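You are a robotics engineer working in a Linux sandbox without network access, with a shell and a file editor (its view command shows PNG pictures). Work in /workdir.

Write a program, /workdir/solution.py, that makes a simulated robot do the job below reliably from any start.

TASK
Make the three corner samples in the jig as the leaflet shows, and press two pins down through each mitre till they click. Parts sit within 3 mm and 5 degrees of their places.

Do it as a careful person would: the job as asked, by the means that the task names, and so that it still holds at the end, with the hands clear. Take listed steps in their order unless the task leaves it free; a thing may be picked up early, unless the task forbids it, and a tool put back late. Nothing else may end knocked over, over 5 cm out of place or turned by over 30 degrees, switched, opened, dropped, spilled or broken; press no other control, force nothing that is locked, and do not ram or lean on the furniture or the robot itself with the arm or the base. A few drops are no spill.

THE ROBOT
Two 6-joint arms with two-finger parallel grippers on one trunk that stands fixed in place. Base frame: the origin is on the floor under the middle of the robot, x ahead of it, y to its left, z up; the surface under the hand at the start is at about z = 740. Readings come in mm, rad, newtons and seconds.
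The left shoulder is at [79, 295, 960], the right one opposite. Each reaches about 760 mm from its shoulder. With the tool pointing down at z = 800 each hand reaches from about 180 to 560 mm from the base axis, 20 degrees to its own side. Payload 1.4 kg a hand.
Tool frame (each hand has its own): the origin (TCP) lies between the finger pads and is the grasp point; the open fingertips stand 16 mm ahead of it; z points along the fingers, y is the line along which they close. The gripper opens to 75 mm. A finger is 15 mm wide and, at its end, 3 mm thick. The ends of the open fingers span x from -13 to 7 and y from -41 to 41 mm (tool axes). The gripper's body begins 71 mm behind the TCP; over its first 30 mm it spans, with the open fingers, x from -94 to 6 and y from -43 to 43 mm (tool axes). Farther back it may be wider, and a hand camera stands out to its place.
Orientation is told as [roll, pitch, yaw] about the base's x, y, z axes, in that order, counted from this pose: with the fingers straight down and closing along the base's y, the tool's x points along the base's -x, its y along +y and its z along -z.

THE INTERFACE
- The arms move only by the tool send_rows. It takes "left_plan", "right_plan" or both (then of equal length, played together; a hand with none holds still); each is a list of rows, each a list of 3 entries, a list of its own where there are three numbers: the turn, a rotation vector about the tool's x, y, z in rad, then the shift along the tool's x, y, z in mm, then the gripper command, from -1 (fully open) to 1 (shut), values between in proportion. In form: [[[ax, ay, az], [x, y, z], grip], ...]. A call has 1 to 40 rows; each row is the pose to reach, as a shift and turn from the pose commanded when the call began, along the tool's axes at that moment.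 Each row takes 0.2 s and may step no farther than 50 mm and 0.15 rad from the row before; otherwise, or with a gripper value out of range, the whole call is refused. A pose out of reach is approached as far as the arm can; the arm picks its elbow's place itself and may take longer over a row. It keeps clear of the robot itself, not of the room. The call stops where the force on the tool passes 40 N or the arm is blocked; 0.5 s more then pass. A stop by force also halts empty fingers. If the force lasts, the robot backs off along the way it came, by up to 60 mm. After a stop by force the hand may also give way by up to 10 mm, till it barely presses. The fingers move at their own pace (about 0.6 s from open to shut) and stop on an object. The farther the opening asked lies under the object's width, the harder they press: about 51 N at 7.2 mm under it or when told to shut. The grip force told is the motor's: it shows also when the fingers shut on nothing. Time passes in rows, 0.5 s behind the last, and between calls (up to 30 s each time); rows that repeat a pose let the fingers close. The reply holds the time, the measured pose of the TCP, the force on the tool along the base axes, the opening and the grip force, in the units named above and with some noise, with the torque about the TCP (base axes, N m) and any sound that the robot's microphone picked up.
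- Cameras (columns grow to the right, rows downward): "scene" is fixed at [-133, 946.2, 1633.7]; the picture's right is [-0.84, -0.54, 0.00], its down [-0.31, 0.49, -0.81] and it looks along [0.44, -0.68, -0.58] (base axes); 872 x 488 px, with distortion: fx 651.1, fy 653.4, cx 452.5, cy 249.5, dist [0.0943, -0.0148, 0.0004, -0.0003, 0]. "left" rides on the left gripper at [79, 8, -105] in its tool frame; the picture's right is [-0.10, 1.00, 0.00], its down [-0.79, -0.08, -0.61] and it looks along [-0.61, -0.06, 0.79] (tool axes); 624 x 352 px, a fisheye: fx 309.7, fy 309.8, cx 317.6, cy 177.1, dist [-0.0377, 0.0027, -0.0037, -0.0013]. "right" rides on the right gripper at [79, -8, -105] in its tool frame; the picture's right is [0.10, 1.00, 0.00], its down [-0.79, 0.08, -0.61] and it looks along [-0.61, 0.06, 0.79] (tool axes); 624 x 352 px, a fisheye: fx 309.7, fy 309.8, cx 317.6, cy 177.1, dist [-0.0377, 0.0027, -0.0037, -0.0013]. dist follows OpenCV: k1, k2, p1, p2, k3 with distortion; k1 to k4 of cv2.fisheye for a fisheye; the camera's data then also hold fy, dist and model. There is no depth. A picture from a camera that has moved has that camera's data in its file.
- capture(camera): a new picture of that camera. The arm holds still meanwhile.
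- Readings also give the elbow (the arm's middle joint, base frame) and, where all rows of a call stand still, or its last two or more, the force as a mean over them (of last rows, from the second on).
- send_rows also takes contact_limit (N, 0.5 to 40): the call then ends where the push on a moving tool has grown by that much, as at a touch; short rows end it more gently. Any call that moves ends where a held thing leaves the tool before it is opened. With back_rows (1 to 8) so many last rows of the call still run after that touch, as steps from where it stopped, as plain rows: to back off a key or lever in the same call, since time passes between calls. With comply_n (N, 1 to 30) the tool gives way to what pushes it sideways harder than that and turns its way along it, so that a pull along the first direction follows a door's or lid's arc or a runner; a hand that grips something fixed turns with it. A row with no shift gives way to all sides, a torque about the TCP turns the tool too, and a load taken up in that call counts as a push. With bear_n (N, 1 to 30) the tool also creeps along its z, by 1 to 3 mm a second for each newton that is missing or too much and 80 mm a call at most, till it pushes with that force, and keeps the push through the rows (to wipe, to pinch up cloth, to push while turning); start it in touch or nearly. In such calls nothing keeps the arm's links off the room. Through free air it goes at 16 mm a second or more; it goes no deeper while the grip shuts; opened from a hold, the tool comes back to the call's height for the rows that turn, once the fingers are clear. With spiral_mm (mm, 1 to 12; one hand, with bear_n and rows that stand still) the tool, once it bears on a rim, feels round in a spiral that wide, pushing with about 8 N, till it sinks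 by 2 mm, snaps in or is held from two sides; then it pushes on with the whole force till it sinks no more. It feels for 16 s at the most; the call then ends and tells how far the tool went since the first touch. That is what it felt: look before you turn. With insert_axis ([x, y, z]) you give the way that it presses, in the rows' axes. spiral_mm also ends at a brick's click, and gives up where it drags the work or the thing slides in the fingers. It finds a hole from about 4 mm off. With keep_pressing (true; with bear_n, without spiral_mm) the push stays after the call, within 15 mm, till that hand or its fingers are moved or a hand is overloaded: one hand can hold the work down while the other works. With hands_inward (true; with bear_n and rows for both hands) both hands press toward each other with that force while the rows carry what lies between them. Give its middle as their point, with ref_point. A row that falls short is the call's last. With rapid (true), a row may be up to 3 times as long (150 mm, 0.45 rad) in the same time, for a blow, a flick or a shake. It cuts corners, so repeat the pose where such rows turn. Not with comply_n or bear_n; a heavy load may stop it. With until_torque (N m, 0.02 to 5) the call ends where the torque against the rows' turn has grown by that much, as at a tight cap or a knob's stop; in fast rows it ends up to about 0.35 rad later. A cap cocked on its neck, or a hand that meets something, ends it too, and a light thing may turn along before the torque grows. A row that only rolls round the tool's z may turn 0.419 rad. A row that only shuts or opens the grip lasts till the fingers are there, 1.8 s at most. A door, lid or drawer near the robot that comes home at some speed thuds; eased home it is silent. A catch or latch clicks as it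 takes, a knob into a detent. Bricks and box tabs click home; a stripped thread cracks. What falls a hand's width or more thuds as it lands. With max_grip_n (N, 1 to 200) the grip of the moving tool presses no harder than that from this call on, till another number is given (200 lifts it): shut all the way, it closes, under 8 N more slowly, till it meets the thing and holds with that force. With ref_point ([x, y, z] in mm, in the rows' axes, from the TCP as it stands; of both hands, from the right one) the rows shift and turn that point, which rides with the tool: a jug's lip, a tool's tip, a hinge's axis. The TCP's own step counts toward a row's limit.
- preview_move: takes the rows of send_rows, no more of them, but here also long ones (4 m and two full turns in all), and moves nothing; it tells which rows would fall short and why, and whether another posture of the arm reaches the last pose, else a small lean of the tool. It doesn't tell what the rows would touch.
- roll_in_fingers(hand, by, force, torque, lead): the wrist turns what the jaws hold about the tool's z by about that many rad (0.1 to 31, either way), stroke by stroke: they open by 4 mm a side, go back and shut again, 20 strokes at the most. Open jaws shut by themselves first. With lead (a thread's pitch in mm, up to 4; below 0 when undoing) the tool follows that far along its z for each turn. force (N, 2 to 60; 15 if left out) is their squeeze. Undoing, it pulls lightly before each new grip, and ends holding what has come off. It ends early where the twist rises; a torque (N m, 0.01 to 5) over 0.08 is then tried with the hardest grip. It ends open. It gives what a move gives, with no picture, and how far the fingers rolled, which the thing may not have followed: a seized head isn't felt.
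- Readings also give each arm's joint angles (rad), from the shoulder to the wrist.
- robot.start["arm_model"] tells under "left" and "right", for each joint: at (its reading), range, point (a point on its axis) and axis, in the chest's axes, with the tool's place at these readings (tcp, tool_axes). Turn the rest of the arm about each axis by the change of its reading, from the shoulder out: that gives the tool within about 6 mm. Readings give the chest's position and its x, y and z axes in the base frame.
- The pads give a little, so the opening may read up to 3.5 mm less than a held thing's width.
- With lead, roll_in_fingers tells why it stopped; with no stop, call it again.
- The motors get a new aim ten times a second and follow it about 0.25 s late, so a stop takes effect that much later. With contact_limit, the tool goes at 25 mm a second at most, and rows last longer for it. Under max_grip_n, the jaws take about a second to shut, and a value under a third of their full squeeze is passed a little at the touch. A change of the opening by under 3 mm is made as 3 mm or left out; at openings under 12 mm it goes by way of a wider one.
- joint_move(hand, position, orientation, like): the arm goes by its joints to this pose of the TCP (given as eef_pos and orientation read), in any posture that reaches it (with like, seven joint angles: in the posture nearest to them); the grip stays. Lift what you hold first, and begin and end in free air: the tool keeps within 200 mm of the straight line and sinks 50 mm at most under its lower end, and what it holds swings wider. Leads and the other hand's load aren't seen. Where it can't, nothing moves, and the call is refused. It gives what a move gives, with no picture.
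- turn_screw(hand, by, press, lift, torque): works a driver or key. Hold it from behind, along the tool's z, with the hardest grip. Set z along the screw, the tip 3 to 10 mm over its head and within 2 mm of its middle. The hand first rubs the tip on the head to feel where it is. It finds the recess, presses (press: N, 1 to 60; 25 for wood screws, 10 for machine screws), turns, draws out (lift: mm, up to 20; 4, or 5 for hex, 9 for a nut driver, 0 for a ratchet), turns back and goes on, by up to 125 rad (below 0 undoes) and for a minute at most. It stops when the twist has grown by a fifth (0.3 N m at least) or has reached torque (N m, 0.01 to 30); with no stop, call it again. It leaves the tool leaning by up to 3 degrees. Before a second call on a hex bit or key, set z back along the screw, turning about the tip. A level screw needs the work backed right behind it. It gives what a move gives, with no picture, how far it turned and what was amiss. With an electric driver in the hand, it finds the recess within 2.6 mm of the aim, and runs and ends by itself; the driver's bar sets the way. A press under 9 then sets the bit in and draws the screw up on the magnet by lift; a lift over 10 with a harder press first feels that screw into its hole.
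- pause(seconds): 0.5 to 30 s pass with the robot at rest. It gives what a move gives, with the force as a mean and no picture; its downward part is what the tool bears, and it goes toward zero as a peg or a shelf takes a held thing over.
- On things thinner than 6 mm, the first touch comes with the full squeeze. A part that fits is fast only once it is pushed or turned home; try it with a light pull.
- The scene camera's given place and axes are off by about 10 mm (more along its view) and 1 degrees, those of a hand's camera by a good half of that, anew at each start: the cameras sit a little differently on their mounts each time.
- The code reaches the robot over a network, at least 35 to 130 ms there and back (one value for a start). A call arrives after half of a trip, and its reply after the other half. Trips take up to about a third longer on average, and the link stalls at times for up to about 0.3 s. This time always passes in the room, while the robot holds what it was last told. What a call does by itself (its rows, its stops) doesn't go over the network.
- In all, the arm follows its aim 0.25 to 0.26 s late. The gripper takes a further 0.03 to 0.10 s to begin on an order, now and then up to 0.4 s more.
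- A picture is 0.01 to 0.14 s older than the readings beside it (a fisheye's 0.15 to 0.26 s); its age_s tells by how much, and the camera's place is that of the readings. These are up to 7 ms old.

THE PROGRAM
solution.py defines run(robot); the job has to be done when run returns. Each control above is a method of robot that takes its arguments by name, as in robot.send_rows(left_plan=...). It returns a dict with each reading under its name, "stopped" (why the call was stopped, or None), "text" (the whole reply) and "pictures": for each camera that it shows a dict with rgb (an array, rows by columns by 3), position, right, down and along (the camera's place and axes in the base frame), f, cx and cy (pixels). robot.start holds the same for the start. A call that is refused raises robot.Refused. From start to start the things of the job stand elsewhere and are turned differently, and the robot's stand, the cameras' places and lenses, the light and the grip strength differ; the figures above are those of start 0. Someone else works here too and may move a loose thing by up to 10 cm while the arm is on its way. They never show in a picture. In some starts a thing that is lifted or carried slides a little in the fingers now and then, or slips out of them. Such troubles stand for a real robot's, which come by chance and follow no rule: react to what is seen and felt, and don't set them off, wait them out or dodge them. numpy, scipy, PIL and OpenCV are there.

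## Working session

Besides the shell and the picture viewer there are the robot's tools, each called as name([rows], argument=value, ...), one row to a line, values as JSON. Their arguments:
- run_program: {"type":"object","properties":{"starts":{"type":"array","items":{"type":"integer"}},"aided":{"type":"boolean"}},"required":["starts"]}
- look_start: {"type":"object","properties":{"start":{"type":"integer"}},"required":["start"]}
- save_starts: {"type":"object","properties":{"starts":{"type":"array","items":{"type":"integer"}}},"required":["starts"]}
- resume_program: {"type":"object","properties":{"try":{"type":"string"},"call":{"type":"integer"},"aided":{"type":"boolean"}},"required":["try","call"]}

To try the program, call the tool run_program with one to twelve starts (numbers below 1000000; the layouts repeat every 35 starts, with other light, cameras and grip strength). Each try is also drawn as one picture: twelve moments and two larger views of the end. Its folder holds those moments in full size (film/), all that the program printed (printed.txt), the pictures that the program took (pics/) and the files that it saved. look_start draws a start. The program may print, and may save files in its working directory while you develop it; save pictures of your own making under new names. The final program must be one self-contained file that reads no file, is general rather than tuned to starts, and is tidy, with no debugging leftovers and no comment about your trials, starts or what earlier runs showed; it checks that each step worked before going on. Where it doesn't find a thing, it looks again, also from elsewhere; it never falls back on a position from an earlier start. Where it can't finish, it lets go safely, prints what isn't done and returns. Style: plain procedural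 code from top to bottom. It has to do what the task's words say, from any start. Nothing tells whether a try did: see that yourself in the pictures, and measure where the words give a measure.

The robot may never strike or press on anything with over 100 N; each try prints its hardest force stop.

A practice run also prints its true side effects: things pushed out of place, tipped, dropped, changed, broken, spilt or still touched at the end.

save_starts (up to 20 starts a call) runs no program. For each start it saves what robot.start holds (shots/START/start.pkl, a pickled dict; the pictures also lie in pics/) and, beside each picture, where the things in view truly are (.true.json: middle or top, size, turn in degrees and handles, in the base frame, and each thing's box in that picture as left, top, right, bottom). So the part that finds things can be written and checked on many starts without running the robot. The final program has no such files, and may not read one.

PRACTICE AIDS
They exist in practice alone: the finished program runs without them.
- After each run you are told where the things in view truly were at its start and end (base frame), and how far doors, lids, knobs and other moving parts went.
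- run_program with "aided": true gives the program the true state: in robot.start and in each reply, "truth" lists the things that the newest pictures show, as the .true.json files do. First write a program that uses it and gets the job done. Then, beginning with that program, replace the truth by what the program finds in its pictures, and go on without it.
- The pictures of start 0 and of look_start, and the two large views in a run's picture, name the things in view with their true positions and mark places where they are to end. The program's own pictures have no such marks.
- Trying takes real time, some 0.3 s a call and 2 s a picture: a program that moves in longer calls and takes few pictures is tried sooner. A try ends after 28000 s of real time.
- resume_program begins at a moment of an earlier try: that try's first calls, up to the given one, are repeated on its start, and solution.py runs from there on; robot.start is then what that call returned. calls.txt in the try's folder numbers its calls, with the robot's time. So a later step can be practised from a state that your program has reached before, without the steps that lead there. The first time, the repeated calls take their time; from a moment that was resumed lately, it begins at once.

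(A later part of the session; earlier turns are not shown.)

```bash
cd /workdir; diff tmp/reg_new.txt tmp/reg_old.txt | head -40; wc -l tmp/reg_*.txt; cat lg; ./lg 050_start456 200 | head -120
```

```text
3c3
< 357 14 ur- ug[135 170 50] ub[-83 265 50] lr[-135 -284  15] lg[-130 -76  15] lb- | rest 1.00
---
> 357 14 ur- ug[135 170 50] ub[-83 265 50] lr[-135 -284  15] lg[-130 -76  15] lb- | rest 1.01
15,16c15,16
< 385 47 ug[63 38 84] | rest 0.63
< 389 14 ur[-86 417 50] ug[-98 177 50] ub[161 272 50] lr[ 151 -252  15] lg[-137  57  15] lb[ 145 -371  15] | rest 0.61
---
> 385 47 ug- | rest 0.42
> 389 14 ur[-86 417 50] ug[-98 177 50] ub[161 272 50] lr[ 151 -252  15] lg[-137  57  15] lb[ 145 -371  15] | rest 0.60
18c18
< 393 14 ur[-27 239 50] ug[-23 173 50] ub[-120 345  50] lr[ 104 -243  9] lg[ -33 -374  15] lb[-153 -348  15] | rest 1.02
---
> 393 14 ur[-27 239 50] ug[-23 173 50] ub[-120 345  50] lr[ 104 -243  9] lg[ -33 -374  15] lb[-153 -348  15] | rest 0.84
21,23c21,23
< 398 14 ur[-45 244 50] ug[ 10 237 50] ub[-175 351  41] lr[ 62 -231  15] lg[-134  64  15] lb- | rest 0.53
< 421 14 ur[-95 -3 50] ug- ub[-151 194  50] lr[ -94 -162  15] lg[-158 107  15] lb[-120 -263  15] | rest 0.31
< 421 43 ug- | rest 0.45
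---
> 398 14 ur[-45 244 50] ug[ 10 237 50] ub[-175 351  41] lr[ 62 -231  15] lg[-134  64  15] lb- | rest 0.54
> 421 14 ur[-95 -3 50] ug- ub[-151 194  50] lr[ -94 -162  15] lg[-158 107  15] lb[-120 -263  15] | rest 0.35
> 421 43 ug- | rest 0.44
29c29
< 434 58 lr[ -49 -198  9] | rest 1.00
---
> 434 58 lr[ -49 -198  9] | rest 0.99
36c36
< 439 14 ur[-115 152  50] ug[-65 366 50] ub[ 5 244 50] lr[-129 -390  9] lg[-108 -249  15] lb[-153 -134  15] | rest 0.84
---
> 439 14 ur[-115 152  50] ug[-65 366 50] ub[ 5 244 50] lr[-129 -390  9] lg[-108 -249  15] lb[-153 -134  15] | rest 0.80
39,40c39,40
< 443 19 ur- | rest 0.51
< 443 50 ug[-23 236 50] | rest 0.69
---
> 443 19 ur- | rest 0.57
> 443 50 ug[-23 236 50] | rest 0.70
  42 tmp/reg_new.txt
  42 tmp/reg_old.txt
  84 total
#!/bin/bash
# lg run [grep -v pattern]: compact leg log
sed 's/np.float64//g' /workdir/runs/$1/log.txt | grep -v -E "^ +(grasp|above|free|lean|tip|slid)" | sed -E 's/ +/ /g; s/\[ /[/g' | cut -c1-${2:-170}
 found 1 14 missing [('upright', 'grey'), ('lying', 'grey')]
 found 1 18 missing [('upright', 'grey')]
 found 0.7 20 missing [('upright', 'grey')]
 found 0.5 24 missing []
upright red t 222 right n1 c4.8 w18 skew0.0 from [-101. -0. 81.] [-0.16 0.07 -0.98] to [60. -82. 112.] [0. 0.17 -0.98] seat0.0
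 leg 25 0.35 94 [-0.3 -0.2 -0. -2.4 0.6 10.4]
 leg 26 0.36 131 [-0.1 -0. 0.1 1.9 -0.4 -9.5]
 gap 17.1 [0.8 0.5 -0.3 -5.5 -2.8 3.6]
 foot [-0.19 0.93 36.61] [3.5 -0.1 -0.3] | true [0 0 35] y0 t0 
 open | true [0 0 0] y0 t0 
 sits 32 [0.49 0.3 0.15 0.11 0.11 0.09 0.09 0.05 0.05] [1 0 0 0 0 0 0 0 0] [0.2 -0.4 0.1 -1.8 -1.1 0.2] | true [0 0 0] y0 t0 
 odd 725 [('l', (29.8), 3, (0.46), 27), ('l', (29.8), 3, (0.46), 28), ('l', (29.8), 3, (0.45), 43), ('l', (29.8), 3, (0.46), 29), ('l', (29.8), 3, (0.47), 32), ('l', (29.8), 3, (0.48), 30)]
upright grey t 294 left n3 c17.2 w30 skew4.1 from [181. 162. 31.] [0.66 -0.36 -0.66] to [-22. 254. 24.] [0. 0.01 -1. ] rest
 leg 33 0.34 98 [0.4 -0.6 0.5 -6.1 -0.8 -19. ]
 leg 34 0.27 100 [-0.5 0.3 0.4 -0.1 -3.3 1.2]
 gap 23.1 [-1.7 0.6 -0.6 4.2 -4.8 -3.4]
 found 1 38 missing []
 odd 37 [('l', (29.8), (-4.2), (0.39), 15), ('l', (29.8), (-3.8), (0.41), 8), ('l', (29.8), (-4.2), (0.42), 13), ('l', (29.8), (-2.1), (0.43), 9), ('l', (29.8), (-3.8), (0.47), 20), ('l', (29.8), (-4.
 odd 38 [('l', (29.8), (-4.1), (0.42), 13), ('l', (29.8), (-4.3), (0.39), 18), ('l', (29.8), (-4.2), (0.4), 11), ('l', (29.8), (-4.1), (0.37), 18), ('l', (29.8), (-2.2), (0.42), 8), ('l', (29.8), (-3.
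 odd 46 [('l', (29.8), (-3.6), (0.52), 21), ('l', (29.8), (-3.8), (0.43), 15), ('l', (29.8), (-3.4), (0.48), 16), ('l', (29.8), (-2.7), (0.39), 11), ('l', (29.8), (-4.2), (0.39), 16), ('l', (29.8), (-
 odd 44 [('l', (29.8), (-2.2), (0.43), 8), ('l', (29.8), (-3.8), (0.45), 15), ('l', (29.8), (-3.8), (0.42), 16), ('l', (29.8), (-2.4), (0.41), 8), ('l', (29.8), (-4.2), (0.38), 14), ('l', (29.8), (-2.
upright grey t 376 None
upright black t 376 left n1 c4.2 w18 skew0.0 from [-151. 200. 60.] [-0.03 -0.34 -0.94] to [60. 166. 92.] [0. -0.34 -0.94] seat0.0
 leg 39 0.51 46 [-0.3 -0.2 0.1 -1.7 3.4 0.6]
 leg 40 0.49 76 [-0. -0.4 0.2 1.1 0.6 9.1]
 gap 17.1 [0. -0.1 0.4 -0.4 1.4 1.2]
 foot [-0.63 0.53 34.41] [-0.9 -0.1 0. ] | true [0 1 32] y0 t1 
 open | true [0 0 0] y0 t0 
 sits 46 [0.47 0.25 0.21 0.19 0.21 0.19 0.19 0.04 0.04] [1 0 0 0 0 0 0 0 0] [-0.2 -0.3 0.1 -4.3 -1. -4. ] | true [0 0 0] y0 t0 
 odd 34 [('l', (29.8), (-4.3), (0.38), 17), ('l', (29.8), (-3.1), (0.38), 7), ('l', (29.8), (-4.2), (0.37), 17), ('l', (29.8), (-2.1), (0.43), 9), ('l', (29.8), (-3.8), (0.44), 23), ('l', (29.8), (-4.
 odd 36 [('l', (29.8), (-4.4), (0.41), 18), ('l', (29.8), (-3.4), (0.34), 3), ('l', (29.8), (-3.4), (0.44), 3), ('l', (29.8), (-4.2), (0.37), 12), ('l', (29.8), (-2.4), (0.38), 8), ('l', (29.8), (-3.9
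 odd 41 [('l', (29.8), (-4.1), (0.53), 23), ('l', (29.8), (-3.8), (0.43), 20), ('l', (29.8), (-3.7), (0.49), 22), ('l', (29.8), (-3.7), (0.48), 16), ('l', (29.8), (-3.8), (0.42), 15), ('l', (29.8), (-
 odd 41 [('l', (29.8), (-3.9), (0.43), 24), ('l', (29.8), (-3.8), (0.53), 20), ('l', (29.8), (-3.7), (0.46), 18), ('l', (29.8), (-3.4), (0.41), 12), ('l', (29.8), (-2.6), (0.39), 5), ('l', (29.8), (-4
upright grey t 448 None
lying red t 448 right n1 c4.8 w18 skew0.0 from [-93. -163. 36.] [0. 0. -1.] to [57. -126. 121.] [0.1 -0. -1. ] seat1.2
 leg 47 0.77 94 [-0.2 -0.2 -0. 4.5 5.5 -1.5]
 leg 48 0.71 94 [-0. -0. 0.1 -0.7 0.6 1.5]
 gap 17.1 [-0.4 0.7 -0.4 3.6 2.1 -0.1]
 down tilt 6 lift 3.8 [-0.23 0.69 2.68] [0. 0.4 0. ] | true [-1 0 5] y0 t6 
 down tilt 6 lift 3.8 [-0.26 0.04 -0.35] [-1.2 0.1 1.2] | true [-1 0 2] y0 t6 
 open | true [0 0 0] y0 t0 
 sits 53 [0.52 0.05 0.02 0.07 0.06 0.25] [1 0 0 0 0 0] [0.2 -0.3 -0. -0.1 11.3 -1.2] | true [0 0 0] y0 t0 
lying black t 528 right n2 c8.4 w18 skew0.0 from [-120. -263. 28.] [0. -0. -1.] to [-120. -0. 28.] [0. 0. -1.] rest
 leg 54 0.61 94 [-0.3 -0.2 0. -1.1 2.7 -2.2]
 leg 55 0.63 94 [-0. -0. -0. -2.2 1.6 1.3]
 gap 17.1 [-0.6 0.1 -0.1 1.6 -1.6 1.1]
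 open | true [-174 -121 -82] y41 t16 
 rests 58 0.06 92 [0.1 1.8 -0.7 2. 10.4 12.4]
 found 1 62 missing []
lying black t 615 left n3 c14.6 w30 skew0.0 from [-118. 27. 21.] [0.19 -0.46 -0.87] to [-120. 252. 65.] [-0. -0.87 -0.5 ] rest
 leg 63 0.50 155 [0.1 0.4 0. 0.7 -1. 2.1]
 leg 64 0.47 153 [-0.1 0.5 0.2 0.1 -0.5 -1.4]
 gap 29.0 [-0.5 -0.2 -0.7 2.4 3.4 1.2]
 open | true [-178 115 -47] y265 t90 
 rests 67 0.55 156 [0.6 -0.6 -1. -3.6 1.1 -0. ]
lying black t 661 left n2 c9.0 w18 skew0.0 from [-119. 239. 61.] [0. -0. -1.] to [-121. 239. 61.] [-0. -0. -1.] rest
 leg 68 0.53 105 [0. 0.3 -0.2 -2.8 -2.2 -5.8]
 leg 69 0.48 93 [0. 0. -0.1 -1.4 -1. -6.4]
 gap 17.1 [0.2 0.1 1. -0.2 -3.5 -0.7]
 open | true [-180 114 -47] y263 t90 
 rests 72 0.41 130 [-0.9 -0.7 0.6 3.2 0.3 -20. ]
lying black t 687 left n1 c5.9 w18 skew0.0 from [-130. 223. 87.] [0.4 0.65 -0.64] to [60. 162. 115.] [0. -0.64 -0.77] seat0.0
 leg 73 0.36 131 [-0.1 -0.1 -0.1 3. -3.6 26.8]
 leg 74 0.36 114 [-0. 0. 0. -0.8 1.2 5.6]
 gap 17.2 [0.4 1.1 -0.8 0.4 -2.7 2.4]
 down tilt 0 lift 0.0 [-0.7 1.42 2.22] [-1.2 0.8 2.1] | true [0 0 1] y0 t1 
 down tilt 0 lift 0.0 [-0.79 1.84 2.31] [1.5 0.3 1.3] | true [0 0 1] y0 t1 
 down tilt 0 lift 0.0 [-0.75 1.61 1.65] [-3. 0.1 0.9] | true [-1 -1 1] y0 t1 
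 open | true [0 -1 0] y0 t0 
 sits 79 [0.57 0.03 0.13 0.09 0.07 0.13] [1 0 0 0 0 0] [-0. -0.4 -0.2 0.8 -4.3 -3.6] | true [0 -1 0] y0 t0 
pin ('red', 0) ('right', array([0.3 , 0.19, 0.34])) t 736 
 take -60.0 gap 2.6 [1.93 0.38 11.77]
 head 83 -2.0 0.51
 ready True False [1.18 -0. 11.68] [8.33 0.1 35.63] lean 0.00 room 6.1 | err [0.8 0.2 -0.1] t7 est t8
 hole 84 [0.44 -0.35] 0.31 [0.37 -0.3 ]
 hole 85 [-0.04 -0.08] 0.26 [0.34 -0.37]
 hole 86 [0.12 -0.1 ] 0.29 [0.45 -0.46]
 hole 87 [-0.1 0.08] 0.30 [0.36 -0.39]
 hole 90 [-0.07 0.01] 0.27 [0.3 -0.38]
 aimed 6 90 [0.67 0.4 ] | [0.6 -1. 31. ] t1
 held [-0.42 -0.15 0. ] | err [0.1 0.4 -0.3] t1 est t2
 dip 91 [-1.65 -0.44 -4.19] [-3.1 0.1 -0.3] | [-1.4 -1. 21. ] t2
 sink 0 [0.35 0.13 16.23] [1.4 -0.3 1. ] | [-0.4 0. 17. ] t0
 sink 1 [-0.3 0.23 15.99] [1.9 -0.29 2.78] | [-0.4 0. 17. ] t1
 sink 2 [0.39 -0.07 15.9 ] [-2.4 -0.2 3.5] | [0.6 0. 16. ] t1
 sink 3 [-0.93 -0.3 10.36] [1.63 1.29 2.89] | [-1.4 -1. 11. ] t1
 guided 2.4 [-0.95 -0.67 10.71] | [-1.4 -1. 11. ] t1
 push 4 [-0.31 0.09 9.57] [-0.1 1.2 2.4] 2.6 | [-0.4 0. 10. ] t1 
 push 8 [-0.12 0.16 8.13] [-1.4 -0.9 7.7] 2.6 | [-0.4 0. 9. ] t2 
 push 12 [-0.04 0.18 7.35] [0.4 0.2 11.8] 2.6 | [-0.4 0. 8. ] t2 
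 push 16 [-0.5 0.26 6.39] [0.2 -1.2 16.2] 2.6 | [-0.4 0. 7. ] t2 
 after 103 7.3916241183649305 | [-0.4 0. 7. ] t2
 aimed 3 107 [0.49 0.26] | [-0.4 -1. 7. ] t0
 dip 108 [-2.1 -0.77 7.7 ] [-3.8 -0.7 0.1] | 
 push 4 [-1.84 -0.65 7.6 ] [1.1 0.8 6.3] 0.0 | 
 push 8 [-2.64 -0.79 4.89] [-0.3 0.5 6.3] 0.0 | 
 push 12 [-3.43 -0.6 1.81] [-0.9 0.3 12.2] 0.0 | heard: snap
 pressed 111 True | 
pin ('black', 0) ('left', array([0.5 , -0.31, -0.37])) t 849 
 take 100.0 gap 2.6 [1.02 0.39 11.96]
 head 115 -0.75 1.08
 head 116 -1.0 0.69
 ready True False [1.32 -0. 11.5 ] [9.37 0.16 35.14] lean 0.05 room 6.6 | err [1.3 -0.2 -0.2] t28 est t19
 hole 117 [-0.14 -0.37] 0.33 [-0.12 -0.31]
 hole 118 [-0.21 0.15] 0.35 [-0.3 -0.19]
 hole 119 [-0.01 -0.07] 0.34 [-0.31 -0.24]
 aimed 2 119 [-0.19 -0.15] | [-1.4 0. 30. ] t7
 held [-0.42 0.16 0. ] | err [1.4 -0.1 0.6] t7 est t2
 dip 120 [0.42 0.52 -0.29] [1.9 0.2 4.3] | [-1.4 1. 24. ] t9
 dip 121 [0.66 0.48 -0.24] [-3.1 1.3 1.2] | [-1.4 1. 24. ] t9
 lift 4 [6.16 -2.99 16.1 ]
 head 123 -0.75 2.13
 head 124 -1.0 0.76
 head 125 -1.0 0.64
 ready True False [1.82 -0. 11.42] [12.54 0.87 33.97] lean 0.03 room 6.6 | err [0.4 -0. -0.3] t36 est t32
 hole 126 [0.16 0.02] 0.34 [-0.18 -0.22]
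 hole 127 [0.1 -0.06] 0.35 [-0.09 -0.27]
 hole 129 [-0.04 0.01] 0.35 [-0.12 -0.26]
 hole 131 [-0.05 0.1 ] 0.39 [-0.16 -0.18]
 hole 132 [0.23 0. ] 0.37 [0.04 -0.17]
```

```bash
cd /workdir; cat src/d_arm.py
```

```text
# ---------------------------------------------------------------- where the hands truly are

ERROR_SPREAD = np.r_[0.05, [0.03] * 5, 30, 30, 10, [0.015] * 2, 0.002, 0.002, 0.02, 0.02, [3] * 3, [0.01] * 3, [0.008] * 6,
                     0.001, 0.0005, 0.0003, 0.0005, 0.0005, 0.0005]
LOCAL_SPREAD = np.array([0.6, 0.6, 0.6, 0.002, 0.002, 0.002])
PICTURE_SPREAD = np.array([0.2, 0.2, 0.2, 0.0007, 0.0007, 0.0007])


def error_terms(hand, q, play):
    """How joint offsets, the stand, sag, the tool's seat, gearing and play each would displace the tool."""
    T, points, _ = chain(hand, q)
    J, R, zero = jacobian(hand, q), T[:3, :3], np.zeros((3, 3))
    stand = np.block([[np.eye(3), np.cross(np.eye(3), T[:3, 3] - points[0]).T], [zero, np.eye(3)]])
    return np.hstack([J, stand[:, :5], (J * gravity_torques(hand, q))[:, 1:5], np.block([[R, zero], [zero, R]]),
                      J * (q - [0, 0.5, 1.5, 1, 1.57, 0]), J * play]) * ERROR_SPREAD


def error_links(arm, q, terms):
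    """Covariance between the error at q and the errors seen so far."""
    near = np.exp(-0.5 * (norm(arm['seen q'] - q) / 0.4) ** 2)
    return terms @ arm['seen terms'].T + np.kron(near, np.diag(LOCAL_SPREAD ** 2))


def learn_error(hand, T, noise):
    """Takes in that the tool was seen at T with this covariance (base axes)."""
    arm = S[hand]
    arm['seen'].append((arm['q'], error_terms(hand, arm['q'], arm['play']), offset(S['board'] @ T, forward(hand, arm['q'])), noise))
    if len(arm['seen']) > 60:
        apart = norm(arm['seen q'][:, None] - arm['seen q']) + np.tril(np.full((60, 60), np.inf))
        del arm['seen'][apart[:-8].min(1).argmin()]
    arm['seen q'], arm['seen terms'] = np.array([s[0] for s in arm['seen']]), np.vstack([s[1] for s in arm['seen']])
    K = np.vstack([error_links(arm, q, terms) for q, terms, _, _ in arm['seen']])
    for k, seen in enumerate(arm['seen']):
        K[6 * k:6 * k + 6, 6 * k:6 * k + 6] += seen[3] + np.diag(PICTURE_SPREAD ** 2)
    arm['seen inverse'] = np.linalg.inv(K)
    arm['seen weights'] = arm['seen inverse'] @ np.concatenate([s[2] for s in arm['seen']])
    arm['stand'] = shift(-(arm['seen weights'] @ arm['seen terms'] * ERROR_SPREAD)[6:9]) @ S['board']


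def error_at(hand, q, play=0.0):
    arm = S[hand]
    return error_links(arm, q, error_terms(hand, q, play)) @ arm['seen weights'] if arm['seen'] else np.zeros(6)


def error_doubt(hand):
    """Covariance of the tool's present true pose (base axes)."""
    arm = S[hand]
    terms = error_terms(hand, arm['q'], arm['play'])
    doubt = terms @ terms.T + np.diag(LOCAL_SPREAD ** 2 + PICTURE_SPREAD ** 2)
    if arm['seen']:
        links = error_links(arm, arm['q'], terms)
        doubt -= links @ arm['seen inverse'] @ links.T
    return doubt


def tool_at(hand, q, play=0.0):
    return inv(S['board']) @ nudged(forward(hand, q), error_at(hand, q, play))


def tool_now(hand):
    return tool_at(hand, S[hand]['q'], S[hand]['play'])


def joints_toward(hand, T):
    """The joint readings at which the tool truly is at T, be they in range or not."""
    goal = S['board'] @ T
    q = inverse(hand, goal)
    for _ in range(3 if q[2] < 0.9 else 2):
        q = inverse(hand, nudged(goal, -error_at(hand, q)))
    return q


def joints_for(hand, T):
    q = joints_toward(hand, T)
    return q if joint_margins(q).min() > 0.03 else None


def world_items():
    items = [(S['board body'], EYE), (S['jig body'], S['jig'])]
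    return items + [(leg['body'], leg['pose']) for leg in S['legs'] if leg['pose'] is not None]


def carried_items(hand, T):
    arm = S[hand]
    return hand_items(T, arm['gap']) + ([(arm['holds']['body'], T @ arm['grasp'])] if arm['holds'] else [])


def seen_from(camera, items):
    view = inv(camera)
    return [(body, view @ T) for body, T in items]


def blueness(picture):
    """About 1 where the picture has the board's colour, about -1 elsewhere."""
    logs = np.log(picture['soft'] + 10)
    blue = logs[..., 2] - logs[..., 1]
    return np.clip((blue - np.percentile(blue[logs.mean(2) > 4], 93) + 0.14) / 0.06, -1, 1).astype(np.float32)


def align_roughly(picture, camera, own, span):
    """Turns the camera till the board's blue lies where the picture is blue."""
    uv = grid(np.arange(6, 620, 7.0), np.arange(4, 350, 7.0))
    rays = pixel_rays(picture, uv)
    free = in_frame(picture, uv) & (cast(own, rays)[1] < 0)
    rays, seen = rays[free], sample(blueness(picture), uv[free])
    rows, columns = np.arange(-60, 410, 4.0), np.arange(-60, 690, 4.0)
    wide = pixel_rays(picture, grid(rows, columns)[:, ::-1])
    for reach, n in ((span, 11), (span / 4, 7)):
        due = cast(seen_from(camera, world_items()), wide)[2] == MATERIAL['blue']
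        due = cv2.GaussianBlur(2 * due.reshape(len(rows), -1).astype(np.float32) - 1, (0, 0), 0.8)
        turns = grid(*[np.linspace(-reach, reach, n)] * 3)
        scores = [(sample(due, (project(picture, rays @ rot_vec(w).T) + 60) / 4) * seen).mean() - 0.3 * w @ w for w in turns]
        camera = camera @ pose(rot_vec(turns[np.argmax(scores)]))
    return camera


def listen(reply):
    S['clicked'] |= 'snap' in reply['text']
    return reply


def capture(camera):
    return prepared(listen(S['robot'].capture(camera=camera))['pictures'][camera])


def locate(hand, picture, strained=False):
    """Finds the camera's true pose from the board and the jig, and learns the error of an unstrained arm from it."""
    arm = S[hand]
    mount, expected = arm['mount'], tool_now(hand)
    picture['own'] = own = seen_from(mount, carried_items(hand, EYE))
    axes = np.kron(np.eye(2), (S['board'] @ expected)[:3, :3])
    doubt = axes.T @ error_doubt(hand) @ axes + np.diag([2, 2, 2, 0.004, 0.004, 0.004]) ** 2 * strained
    blur = np.sqrt(np.trace(doubt[:3, :3]) / 200 ** 2 + np.trace(doubt[3:, 3:])) * picture['f']
    world = world_items()

    def views(T):
        return [(picture, seen_from(T @ mount, world) + own, (0, 1))]

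    best = None
    for span in (0, 0.11) if blur < 10 else (0.11, 0.2):
        if span:
            start = align_roughly(picture, expected @ mount, own, span) @ inv(mount)
            fit = refine(start, views, firmness(15, 15, 15, 0.05, 0.05, 0.05), (20, 10, 6, 3))
        else:
            fit = refine(expected, views, np.linalg.inv(9 * doubt), (10, 5, 3) if blur > 2.5 else (5, 3))
        if best is None or fit['score'] > best['score'] + 0.05:
            best = fit
        if best['score'] > 0.42 or best['due'] < 25:
            break
    picture['located'] = best['score'] > 0.36 and best['due'] > 25
    if picture['located'] and not strained:
        learn_error(hand, best['pose'], axes @ np.linalg.inv(best['gained'] / 8 + firmness(50, 50, 50, 0.2, 0.2, 0.2)) @ axes.T)
    picture['fit'], picture['hand'] = best, hand
    picture['tool'] = best['pose'] if picture['located'] else expected
    picture['pose'] = picture['tool'] @ mount
    return picture


def look(hand, strained=False):
    return locate(hand, capture(hand), strained)


def find_mount(hand, picture):
    """How the camera truly sits on its gripper, from the fingers' outlines in its picture."""
    def views(mount):
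        return [(picture, seen_from(mount, hand_items(EYE, S[hand]['gap'])), (0, 1))]

    told, fits = inv(forward(hand, S[hand]['q'])) @ picture['told'], []
    for step in sorted(grid([0, -6, 6], [0, -5, 5], [0, -6, 6]).tolist(), key=np.linalg.norm):
        fits.append(refine(shift(step) @ told, views, firmness(3.5, 3.5, 6.5, 0.006, 0.006, 0.006), (30, 16, 8, 4, 3)))
        if fits[-1]['score'] > 0.44:
            break
    return max(fits, key=lambda fit: fit['score'])['pose']


def find_board(pictures):
    """The board's pose in the base frame, roughly, from where the hands' cameras see its blue and its wood."""
    spots, seen = [], []
    for hand, picture in pictures.items():
        uv = grid(np.arange(6, 620, 9.0), np.arange(4, 350, 9.0))
        rays = pixel_rays(picture, uv)
        down = rays @ picture['told'][:3, :3].T
        use = in_frame(picture, uv) & (down[:, 2] < -0.35)
        use &= cast(seen_from(S[hand]['mount'], hand_items(EYE, S[hand]['gap'])), rays)[1] < 0
        eye = picture['told'][:3, 3]
        spots.append((eye + down[use] * (755 - eye[2]) / down[use, 2:])[:, :2])
        logs = np.log(sample(picture['soft'], uv[use]) + 10)
        seen.append(np.c_[sample(blueness(picture), uv[use]), np.clip((logs[:, 0] - logs[:, 2] - 0.3) / 0.15, 0, 1)])
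    spots, seen = np.vstack(spots), np.vstack(seen)
    cells = grid(np.arange(-500, 501, 5.0), np.arange(-700, 701, 5.0), [3.0])
    wood = np.any([((cells > low) & (cells < high)).all(1) for body in (S['board body'], S['jig body'])
                   for low, high in zip(body['low'], body['high'])], 0)
    blue = (np.abs(cells[:, :2]) < [165, 430]).all(1) & ~wood
    behind_jig = (np.abs(cells[:, :2] - [160, 0]) < [60, 230]).all(1)
    due = np.c_[np.where(blue, 1, -1), np.where(wood, 3, -3 * blue)] * ~behind_jig[:, None]
    due = cv2.GaussianBlur(due.reshape(201, 281, 2).astype(np.float32), (0, 0), 1.5)
    best = np.array([480.0, 0.0, 0.0])
    for reach, counts in (((220, 360, 0.3), (23, 31, 7)), ((24, 30, 0.06), (7, 7, 7))):
        tries = best + grid(*[np.linspace(-r, r, n) for r, n in zip(reach, counts)])
        scores = [(sample(due, (((spots - (x, y)) @ rot_z(yaw)[:2, :2] + (500, 700)) / 5)[:, ::-1]) * seen).sum()
                  for x, y, yaw in tries]
        best = tries[np.argmax(scores)]
    return pose(rot_z(best[2]), (best[0], best[1], 749))


# ---------------------------------------------------------------- moving the arms

STIFFNESS = np.array([80.0, 80.0, 80.0, 11.0, 11.0, 11.0])  # N m per rad
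PLAY = np.array([33, 7, 1, 5, 13, 5]) * 1e-4  # a motor turns this far to either side before its link follows
LEAST_SLIP = np.array([0.002, 0.005, 0.005, 0.005, 0.004, 0.004])
SLIP_SPREAD = np.array([0.0014, 0.003, 0.004, 0.0035, 0.0022, 0.0023])


def friction_lead(hand, ways, q=None):
    """How far each joint's aim has to lead for the joint to slide one way (1 or -1), or to rest at ease (0)."""
    load = abs(gravity_torques(hand, S[hand]['q'] if q is None else q)[1])
    return np.array([0, -2, -2, 0, 0, 0]) * 1e-3 + ways * np.array([8, 5.5 + 1.1 * load, 8, 10.3, 11, 7.2]) * 1e-3


def take_readings(reply):
    S['reply'] = listen(reply)
    for hand in HANDS:
        arm = S[hand]
        T = pose(Rotation.from_euler('xyz', reply[hand + '_orientation']).as_matrix() @ DOWN, reply[hand + '_eef_pos'])
        q = np.delete(reply[hand + '_joint angles'], 2)
        scale = np.array([1 / 0.08] * 3 + [1 / 0.0004] * 3)  # the pose is told more finely than the joints are
        A = np.vstack([jacobian(hand, q) * scale[:, None], np.eye(6) / 0.0005])
        q = q + np.linalg.lstsq(A, np.r_[offset(T, forward(hand, q)) * scale, np.zeros(6)], rcond=None)[0]
        arm['q'] = np.clip(arm.get('q', q), q - PLAY, q + PLAY)
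        arm['play'] = (q - arm['q']) / PLAY
        if arm.get('gap', 75) > 1:
            arm['shut at'] = arm['q']
        arm['gap'] = reply[hand + '_finger_gap']
        arm['force'] = np.array(reply.get(hand + '_mean force') or reply[hand + '_ft_force'])
        arm.setdefault('aim', arm['q'])


def rows_for(hand, aims):
    back, grip = inv(forward(hand, S[hand]['aim'])), 1 - S[hand]['opening'] / 37.5
    steps = [untwist(back @ forward(hand, q)) for q in aims]
    return [[step[3:].tolist(), step[:3].tolist(), grip] for step in steps]


def send(hand, aims, **options):
    """Sends joint aims, one a row where they lie near enough together. Tells whether all of them ran."""
    aims = np.clip(aims, JOINT_LOW - [0, 0, 0.1, 0, 0, 0], JOINT_HIGH)
    aims = [q for a, b in zip([S[hand]['aim'], *aims], aims) for q in between(hand, a, b, 45, 0.14)]
    for k in range(0, len(aims), 40):
        part = aims[k:k + 40]
        reply = S['robot'].send_rows(**{hand + '_plan': rows_for(hand, part)}, **options)
        S[hand]['aim'] = part[-1]
        take_readings(reply)
        if reply['stopped'] or 'short' in reply['text'] or 'out of reach' in reply['text']:
            note('  STOP', hand, reply['stopped'], extra(), tool_now(hand)[:3, 3])
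            S[hand].update(aim=S[hand]['q'], stopped=True)
            return False
    return True


def between(hand, a, b, step, turn=0.11):
    """Evenly spaced joint angles after a, up to b."""
    probes = [forward(hand, q) for q in np.linspace(a, b, 5)]
    moves = np.array([offset(y, x) for x, y in zip(probes, probes[1:])])
    n = int(np.ceil(4 * max(norm(moves[:, :3]).max() / step, norm(moves[:, 3:]).max() / turn, 1e-6)))
    return list(np.linspace(a, b, n + 1)[1:])


def follow(hand, path, extra=0.0):
    """Runs through joint angles, with each joint's aim leading by its friction's lag, and comes to rest."""
    arm = S[hand]
    lead, last, aims = friction_lead(hand, 0), arm['q'], []
    for q in path:
        moving = np.abs(q - last) > 0.0015
        lead = np.where(moving, friction_lead(hand, np.sign(q - last), q), lead)
        last = np.where(moving, q, last)
        aims.append(last + lead + extra)
    return send(hand, aims + aims[-1:])


def jump(hand, q):
    """Goes to joint angles by the robot's own joint move."""
    T = forward(hand, q)
    try:
        reply = S['robot'].joint_move(hand=hand, position=T[:3, 3].tolist(), like=np.insert(q, 2, 0).tolist(),
                                      orientation=Rotation.from_matrix(T[:3, :3] @ DOWN).as_euler('xyz').tolist())
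    except S['robot'].Refused:
        note('  REFUSED', sys.exc_info()[1])
        send(hand, [q])
        return
    take_readings(reply)
    note('  STOP jump', hand, reply['stopped']) if reply['stopped'] else None
    S[hand].update(aim=S[hand]['q'] if reply['stopped'] else q, stopped=bool(reply['stopped']))


def ease(hand):
    """Takes the strain off all joints."""
    send(hand, [S[hand]['q'] + friction_lead(hand, 0)])


def rest(hand):
    """Eases an arm in free air. Rows only add to the last aim, so their errors add up; a joint move sets the aim anew."""
    jump(hand, S[hand]['q'] + friction_lead(hand, 0))


def set_gap(hand, opening, **options):
    S[hand]['opening'] = opening
    return send(hand, [S[hand]['aim']] * 4, **options)


def line(hand, goal, step=10.0):
    """Joint angles along the straight way from the tool's present pose to the goal; None if part is out of reach."""
    start = tool_now(hand)
    way = offset(goal, start)
    n = int(np.ceil(max(norm(way[:3]) / step, norm(way[3:]) / 0.06, 1e-6)))
    path = [joints_for(hand, nudged(start, way * k / n)) for k in range(1, n + 1)]
    return None if any(q is None for q in path) else path


def board_jacobian(hand, point):
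    return np.kron(np.eye(2), S['board'][:3, :3].T) @ jacobian(hand, S[hand]['q'], point)


def settle(hand, goal, point, within, tries, slope=UP):
    """Brings a point of the tool to where it is with the tool at goal, within (across the slope, in height, in turn).

    The joints stick and slip, so each try moves only those that promise most and leaves the others at ease.
    """
    arm, urge, metric = S[hand], np.zeros(6), np.eye(6)
    metric[:2, 2] = -slope[:2]
    metric /= np.repeat(within, (2, 1, 3))[:, None]
    choices = grid(*[(False, True)] * 6)[1:]
    for _ in range(tries):
        miss = metric @ offset(goal @ shift(point), tool_now(hand) @ shift(point))
        if max(norm(miss[:2]), abs(miss[2]), norm(miss[3:])) < 1:
            break
        J = metric @ board_jacobian(hand, point)
        steps = np.linalg.solve((J.T @ J) * choices[:, None] * choices[..., None] + np.eye(6), ((J.T @ miss) * choices)[..., None])[..., 0]
        steps = np.sign(steps) * np.maximum(np.abs(steps), LEAST_SLIP) * choices
        step = steps[np.argmin(norm(miss - steps @ J.T) ** 2 + choices @ (norm(J.T) * SLIP_SPREAD) ** 2)]
        before = arm['q']
        urge = np.where(urge * step > 0, urge, 0)
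        send(hand, [before + step + friction_lead(hand, np.sign(step)) + urge])
        urge = np.where((arm['q'] - before) * step < 0.35 * step ** 2, urge + np.sign(step) * 0.6 * LEAST_SLIP, 0)


def begin(robot):
    S.clear()
    S.update(robot=robot, jig=EYE, leaflet=shift((215, 0, 0)), pins=list(PIN_PLACES), seeking=True, pinned=[],
             failed=[], clicked=False)
    build_models()
    S['legs'] = [{'kind': kind, 'colour': colour, 'body': S['leg body'][kind, colour], 'pose': None, 'seated': False,
                  'last seen': None} for kind in LEG_AXES for colour in LEG_COLOURS]
    S['holes'] = {(colour, k): np.array([JIG_X, STATION_Y[colour] + y, SAMPLE_TOP])
                  for k, y in enumerate(HOLES_Y) for colour in LEG_COLOURS}
    for hand in HANDS:
        S[hand] = {'seen': [], 'holds': None, 'opening': 75.0, 'stopped': False}
    take_readings(robot.start)
    pictures = {hand: prepared(robot.start['pictures'][hand]) for hand in HANDS}
    for hand, picture in pictures.items():
        S[hand]['mount'], S[hand]['lens'] = find_mount(hand, picture), picture
        S[hand]['open view'] = open_view(hand)
    S['board'] = find_board(pictures)
    for hand, picture in pictures.items():
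        locate(hand, picture)
```

```bash
cd /workdir; ./lg 050_start456 190 | grep -n -v -E "^ (odd|hole|head|sink|push|dip|aimed|held|ready|take|guided|after|lift)" | sed -n 58,200p
```

```text
67: down tilt 0 lift 0.0 [-0.79 1.84 2.31] [1.5 0.3 1.3] | true [0 0 1] y0 t1 
68: down tilt 0 lift 0.0 [-0.75 1.61 1.65] [-3. 0.1 0.9] | true [-1 -1 1] y0 t1 
69: open | true [0 -1 0] y0 t0 
70: sits 79 [0.57 0.03 0.13 0.09 0.07 0.13] [1 0 0 0 0 0] [-0. -0.4 -0.2 0.8 -4.3 -3.6] | true [0 -1 0] y0 t0 
71:pin ('red', 0) ('right', array([0.3 , 0.19, 0.34])) t 736 
98: pressed 111 True | 
99:pin ('black', 0) ('left', array([0.5 , -0.31, -0.37])) t 849 
141: pressed 154 True | [-1.4 0. 1. ] t1
142:pin ('red', 1) ('right', array([0.3 , 0.1 , 0.32])) t 1010 
167: pressed 181 True | [-0.4 0. 1. ] t2
168:pin ('black', 1) ('left', array([0.5 , -0.39, -0.39])) t 1102 
172: swing 186 lie 0.12 first 0.10 last 0.50 | true [-101. 61. 22.] t23 d [8.5 -1.8 -14.1] along 14.1 est t0
173: swung 189 | true [-76. 60. 16.] t30 d [3.7 -0.6 -1.5] along 1.2 est t5
178: feel 195 [0.78 -0.27 4.98] | err [1.1 0.2 -1. ] t18 est t3
179: feel 196 [-0. -0.01 2.21] | err [1.3 -0.6 -0.8] t18 est t3
180: feel 197 [-0.41 0.17 -1.12] | err [2. -0.5 -1.1] t19 est t3
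181: feel 198 [-0.35 0.17 -1.16] | err [1.1 -0.5 -1.2] t19 est t3
207: swing 221 lie 0.17 first 0.20 last 0.50 | true [-104. 60. 23.] t50 d [8.2 0.6 -20.2] along 20.5 est t2
208: swung 224 | true [-76. 59. 16.] t43 d [3.6 -0.1 -1.9] along 1.8 est t2
212: feel 230 [-1.13 0.5 0.04] | err [5.2 -2.3 -2. ] t49 est t5
213: feel 231 [-2.12 0.99 -4.78] | err [5.3 -1.8 -1.8] t50 est t5
214: feel 232 [-3.18 1.51 -10.33] | err [5.4 -2.4 -2.4] t51 est t4
219: swing 236 lie -0.60 first -0.00 last 0.50 | true [-104. 59. 27.] t71 d [16.5 3.5 -23.5] along 28.9 est t35
220: swung 240 | true [-74. 60. 17.] t43 d [1.6 0.1 -2.1] along 2.0 est t4
224: feel 244 [0.09 -0.22 2.4 ] | err [4.6 -2.3 -1. ] t44 est t14
225: feel 245 [-0.62 0.12 -2.13] | err [5. -2.1 -0.5] t45 est t14
226: feel 246 [-1.23 0.46 -6.98] | err [4.5 -1.8 -0.3] t45 est t13
227: feel 247 [-2.42 1.06 -12.34] | err [4.4 -2.2 -0.6] t46 est t12
232: LAY DOWN [7.37 -0. 6.71] [-7.56 2.56 26.6 ]
233: PIN LOST [-10.24 57.49 30.12] 
234: seek 45 253 0.82 [-2.37 53.19 1.79] [-0.91 0.41 -0.05] | true [-14. 58. 1.] t87 d [0.2 0.3 0.2] along -0.1 est t87
235: refit 255 0.84 [-2.47 53.18 1.88] [-0.91 0.41 -0.05] 0.5 0.59 0.11 | true [-14. 58. 1.] t87 d [0.1 0.3 0.2] along -0.0 est t87
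236: fallen (array([-2.47, 53.18, 1.88]), array([-0.91, 0.41, -0.05])) (9, array([4.9 , 0. , 15.03]), array([0.51, -0.23, -0.83]), array([0.41, 0.91, 0. ]))
237: refit 256 0.86 [-1.58 53.56 1.97] [-0.93 0.37 -0.06] 0.5 0.48 0.00 | true [-14. 58. 1.] t87 d [0.8 0.2 0.2] along -0.7 est t87
239: down 261 [0.96 -0.29 0.71] [4.9 0. 15.03] 6.7 [-1.7 1.31 2.19] | true [-14. 58. 1.] t87 d [0.8 0.2 0.2] along -0.7 est t87
240: shut 0.7 18.3 [6.12 -0. 15.06] [0.86 -0.01 -0.51]
241: seek 45 265 0.81 [-15.24 48.08 2.2 ] [-0.08 1. -0.04] | true [-16. 60. 1.] t87 d [-0.3 0.5 0.7] along 0.5 est t88
242: refit 267 0.87 [-15.13 48.08 2.2 ] [-0.08 1. -0.04] 0.5 0.63 0.15 | true [-16. 60. 1.] t87 d [-0.2 0.5 0.7] along 0.5 est t88
243: fallen (array([-15.13, 48.08, 2.2 ]), array([-0.08, 1. , -0.04])) (0.5, array([3.9 , 2. , 14.53]), array([0.02, -0.29, -0.96]), array([1. , 0.08, 0. ]))
244: refit 268 0.90 [-15.13 48.15 2.2 ] [-0.08 1. -0.04] 1.0 1.05 0.00 | true [-16. 60. 1.] t87 d [-0.2 0.6 0.7] along 0.6 est t88
246: down 271 [0.18 -0.63 0.7 ] [3.9 2. 14.53] 7.5 [-1.48 1.17 2.96] | true [-17. 60. 1.] t87 d [0.8 1.1 0.7] along 1.0 est t88
247: shut 2.8 20.5 [4.71 0. 15.01] [0.96 -0.08 -0.26]
248: STOP left stopped in row 4 (left hand): the held thing left the tool; the commanded pose is now the measured one stopped in row 4 (left hand): the held thing left the tool; the commanded po
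249: swing 272 lie 1.83 first 0.60 last 0.50 | true [-32. 56. 29.] t73 d [-2.5 2.2 -22.3] along 9.3 est t71
250: swung 273 | true [-12. 55. 1.] t87 d [-30.7 6.3 -10.4] along 20.8 est t22
251: seek 45 276 0.82 [0.83 56.16 1.8 ] [-0.99 -0.09 -0.05] | true [-12. 55. 1.] t87 d [0.4 0. 0.2] along -0.4 est t87
252: refit 278 0.86 [0.83 56.16 1.8 ] [-0.99 -0.09 -0.05] 0.5 0.42 0.07 | true [-12. 55. 1.] t87 d [0.4 0. 0.2] along -0.4 est t87
253: fallen (array([0.83, 56.16, 1.8 ]), array([-0.99, -0.09, -0.05])) (9, array([4.9 , 0. , 14.93]), array([0.48, 0.04, -0.88]), array([-0.09, 1. , 0. ]))
254: refit 279 0.87 [1.19 56.33 1.99] [-0.99 -0.08 -0.06] 1.0 0.73 0.00 | true [-12. 55. 1.] t87 d [0.8 0.3 0.2] along -0.8 est t87
256: down 282 [0.63 -0.84 0.78] [4.9 0. 14.93] 7.4 [-1.48 1.05 1.24] | true [-12. 55. 1.] t87 d [0.3 0.3 0.2] along -0.3 est t87
257: shut 0.9 11.7 [5.7 0. 15.36] [0.9 0.08 -0.43]
258: seek 45 286 0.82 [-18.51 46.24 2.71] [0.12 0.99 -0.06] | true [-17. 58. 1.] t87 d [0. 0.6 1. ] along 0.6 est t87
259: refit 288 0.87 [-18.17 46.4 1.91] [0.12 0.99 -0.06] 0.5 0.50 0.04 | true [-17. 58. 1.] t87 d [0.3 0.8 0.2] along 0.8 est t87
260: fallen (array([-18.17, 46.4 , 1.91]), array([0.12, 0.99, -0.06])) (0.5, array([3.9 , 0. , 14.53]), array([-0.04, -0.29, -0.96]), array([0.99, -0.12, 0. ]))
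261: refit 289 0.90 [-18.12 45.91 2.02] [0.1 0.99 -0.06] 1.0 0.71 0.00 | true [-17. 58. 1.] t87 d [0.2 0.3 0.3] along 0.3 est t87
263: down 293 [0.4 -0.05 0.66] [3.9 0. 14.53] 7.2 [-1.48 1.06 2.78] | true [-17. 58. 1.] t87 d [0.2 0.8 0.2] along 0.8 est t87
264: shut 2.8 25.1 [4.07 -0. 15.17] [0.97 -0.08 -0.24]
265: swing 294 lie 1.81 first 0.60 last 0.50 | true [-33. 59. 27.] t70 d [-1.5 0.4 -21. ] along 8.5 est t70
266: swung 300 | true [-47. 60. 15.] t3 d [0.3 0.5 -0.6] along 0.6 est t3
269: swing 302 lie 0.14 first 0.10 last 0.50 | true [-101. 59. 22.] t25 d [7.9 0.6 -18.9] along 18.7 est t3
270: swung 305 | true [-78. 58. 18.] t36 d [5.7 -0.5 -2.5] along 2.1 est t5
273: swing 307 lie 0.17 first 0.20 last 0.50 | true [-108. 60. 26.] t53 d [12.9 -1.1 -23.9] along 24.3 est t3
274: swung 310 | true [-80. 60. 17.] t43 d [7.3 -0.4 -3. ] along 3.2 est t1
277: swing 312 lie 0.10 first 0.10 last 0.50 | true [-108. 61. 29.] t66 d [14.1 -2.1 -27.4] along 27.7 est t1
278: swung 315 | true [-79. 58. 18.] t42 d [6.4 -0.4 -2.7] along 2.9 est t1
282: feel 323 [0.59 0.09 -1.09] | err [7.1 -4. -2.3] t48 est t10
283: feel 324 [-0.51 0.59 -5.73] | err [7.1 -3.6 -1.9] t49 est t9
284: feel 325 [-1.58 1.15 -10.87] | err [7.2 -4. -2. ] t49 est t8
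289: LAY DOWN [11.77 0. 4.69] [2.16 0.45 27.75]
290: PIN LOST [-6.46 56.95 31.65] 
291: seek 45 331 0.82 [-22.39 64.49 0.5 ] [0.9 -0.42 0.06] | true [-12. 59. 1.] t87 d [0.9 0.2 0.2] along 0.8 est t93
292: refit 333 0.85 [-22.3 64.47 0.5 ] [0.9 -0.42 0.06] 23.5 0.15 0.39 | true [-12. 59. 1.] t87 d [1. 0.2 0.2] along 0.8 est t93
293: fallen (array([-0.59, 54.33, 1.94]), array([-0.9 , 0.42, -0.06])) (9, array([4.9 , 0. , 15.03]), array([0.51, -0.24, -0.83]), array([0.42, 0.91, 0. ]))
294: refit 334 0.85 [-0.59 54.35 2.07] [-0.9 0.42 -0.06] 1.0 0.56 0.00 | true [-12. 59. 1.] t87 d [0.1 0.6 0.3] along 0.1 est t86
296: down 337 [1. -0.53 0.79] [4.9 0. 15.03] 6.7 [-1.39 1.34 2.06] | true [-12. 59. 1.] t87 d [-0.4 0.8 0.3] along 0.6 est t86
297: shut 0.7 18.9 [6.27 0. 15.05] [0.86 0.06 -0.51]
298: seek 45 341 0.82 [-15.34 48.11 2.26] [-0.1 0.99 -0.04] | true [-17. 61. 1.] t87 d [0.4 -0.5 0.7] along -0.5 est t88
299: refit 343 0.88 [-15.2 48.03 2.26] [-0.11 0.99 -0.04] 1.5 0.50 0.11 | true [-17. 61. 1.] t87 d [0.4 -0.6 0.7] along -0.6 est t88
300: fallen (array([-15.31, 49.02, 2.22]), array([-0.11, 0.99, -0.04])) (0.5, array([3.9 , 0. , 14.53]), array([-0.01, -0.3 , -0.96]), array([1. , -0.04, 0. ]))
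301: refit 344 0.90 [-15.55 48.68 2.07] [-0.1 0.99 -0.03] 1.0 0.75 0.00 | true [-17. 61. 1.] t87 d [0.2 0.1 0.6] along 0.1 est t88
303: down 347 [0.22 0.18 0.46] [3.9 0. 14.53] 6.8 [-2.44 1.71 2.88] | true [-17. 61. 1.] t87 d [0.1 0.6 0.6] along 0.6 est t88
304: shut 2.6 56.6 [3.85 -0. 15.03] [0.95 -0.18 -0.26]
305: swing 348 lie 1.84 first 0.60 last 0.50 | true [-31. 58. 27.] t72 d [-2.8 -0.4 -21.4] along 9.7 est t71
306: swung 355 | true [-46. 59. 14.] t8 d [-0. -0.4 -0.1] along 0.2 est t7
310: feel 362 [0.32 -0.16 2.27] | err [2.5 -0.9 0.1] t13 est t8
311: feel 363 [0.82 -0.41 0.04] | err [3. -1.2 -0.1] t17 est t8
312: feel 364 [1.64 -0.83 -0.22] | err [2.8 -1.6 -0.4] t19 est t8
316: swing 367 lie 0.03 first -0.00 last 0.50 | true [-105. 60. 25.] t41 d [10.5 -1.5 -21.1] along 21.0 est t4
317: swung 371 | true [-77. 58. 17.] t29 d [4.5 -0.1 -1.9] along 1.9 est t2
321: feel 375 [-2.32 0.69 -3.04] | err [5.9 -2.4 -2.1] t35 est t7
322: feel 376 [-3.87 1.48 -9.24] | err [5.5 -2.7 -2.3] t36 est t6
326: LAY DOWN [7.2 0. 12.3] [-3.85 -2.47 34.58]
327: PIN LOST [-12.29 58.88 42.81] 
328: seek 45 382 0.83 [2.38 60.01 2.37] [-0.97 0.24 -0.05] | true [-10. 63. 1.] t87 d [0.3 0. 0.8] along -0.3 est t87
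329: refit 384 0.86 [2.36 59.61 1.89] [-0.96 0.27 -0.05] 1.0 0.50 0.05 | true [-10. 63. 1.] t87 d [0.3 -0. 0.2] along -0.3 est t87
330: fallen (array([1.88, 59.75, 1.87]), array([-0.96, 0.27, -0.05])) (9, array([4.9 , 0. , 14.93]), array([0.48, 0.01, -0.88]), array([-0.03, 1. , 0. ]))
331: refit 385 0.87 [2.4 60.11 2.44] [-0.96 0.25 -0.08] 1.0 0.73 0.00 | true [-10. 63. 1.] t87 d [0.3 0.3 0.5] along -0.3 est t86
333: down 389 [0.01 0.18 0.76] [4.9 0. 14.93] 7.8 [-1.58 1.58 2.58] | true [-10. 63. 1.] t87 d [-0.1 0.4 0.4] along 0.2 est t86
334: shut 1.0 9.1 [5.28 -0. 15.6 ] [0.86 0.33 -0.38]
335: seek 45 393 0.73 [-14.74 52.39 1.86] [-0.15 0.99 -0.05] | true [-17. 64. 1.] t87 d [0.4 0.7 0.2] along 0.7 est t87
336: refit 395 0.79 [-15.4 51.38 2.01] [-0.08 0.99 -0.06] 1.0 0.50 0.03 | true [-17. 64. 1.] t87 d [0.6 -0.2 0.2] along -0.2 est t86
337: fallen (array([-15.44, 51.88, 1.98]), array([-0.08, 0.99, -0.06])) (0.5, array([3.9 , 0. , 14.53]), array([0.02, -0.29, -0.96]), array([1. , 0.08, 0. ]))
338: refit 396 0.87 [-15.45 51.83 2.03] [-0.1 0.99 -0.06] 1.0 1.05 0.00 | true [-17. 64. 1.] t87 d [0.3 0.2 0.3] along 0.2 est t86
340: down 400 [0.2 -0.34 0.3 ] [3.9 0. 14.53] 6.7 [0.11 -0.48 4.53] | true [-16. 64. 1.] t87 d [-0.7 0.7 0.2] along 0.8 est t86
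341: shut 2.8 29.0 [4.32 -0. 14.72] [0.97 -0.05 -0.23]
342: swing 401 lie 1.80 first 0.60 last 0.50 | true [-32. 59. 26.] t69 d [-3.3 -0.1 -20.1] along 10.4 est t69
343: swung 412 | true [-47. 59. 16.] t4 d [0.3 1. -1.1] along 1.0 est t2
346: swing 414 lie 0.16 first 0.20 last 0.50 | true [-104. 58. 21.] t20 d [14.9 -2.9 -15.5] along 16.7 est t6
347: swung 417 | true [-79. 57. 17.] t33 d [6.4 0.9 -1.6] along 1.6 est t2
350: swing 419 lie 0.23 first 0.20 last 0.50 | true [-107. 58. 26.] t50 d [11.8 0.7 -23.1] along 22.8 est t5
351: swung 422 | true [-78. 58. 17.] t39 d [5.6 0.8 -2.4] along 2.3 est t3
354: swing 424 lie 0.16 first 0.20 last 0.50 | true [-107. 58. 27.] t57 d [11.7 0.6 -24.5] along 24.9 est t6
355: swung 427 | true [-79. 58. 17.] t42 d [6.4 0.8 -2.3] along 2.4 est t3
```

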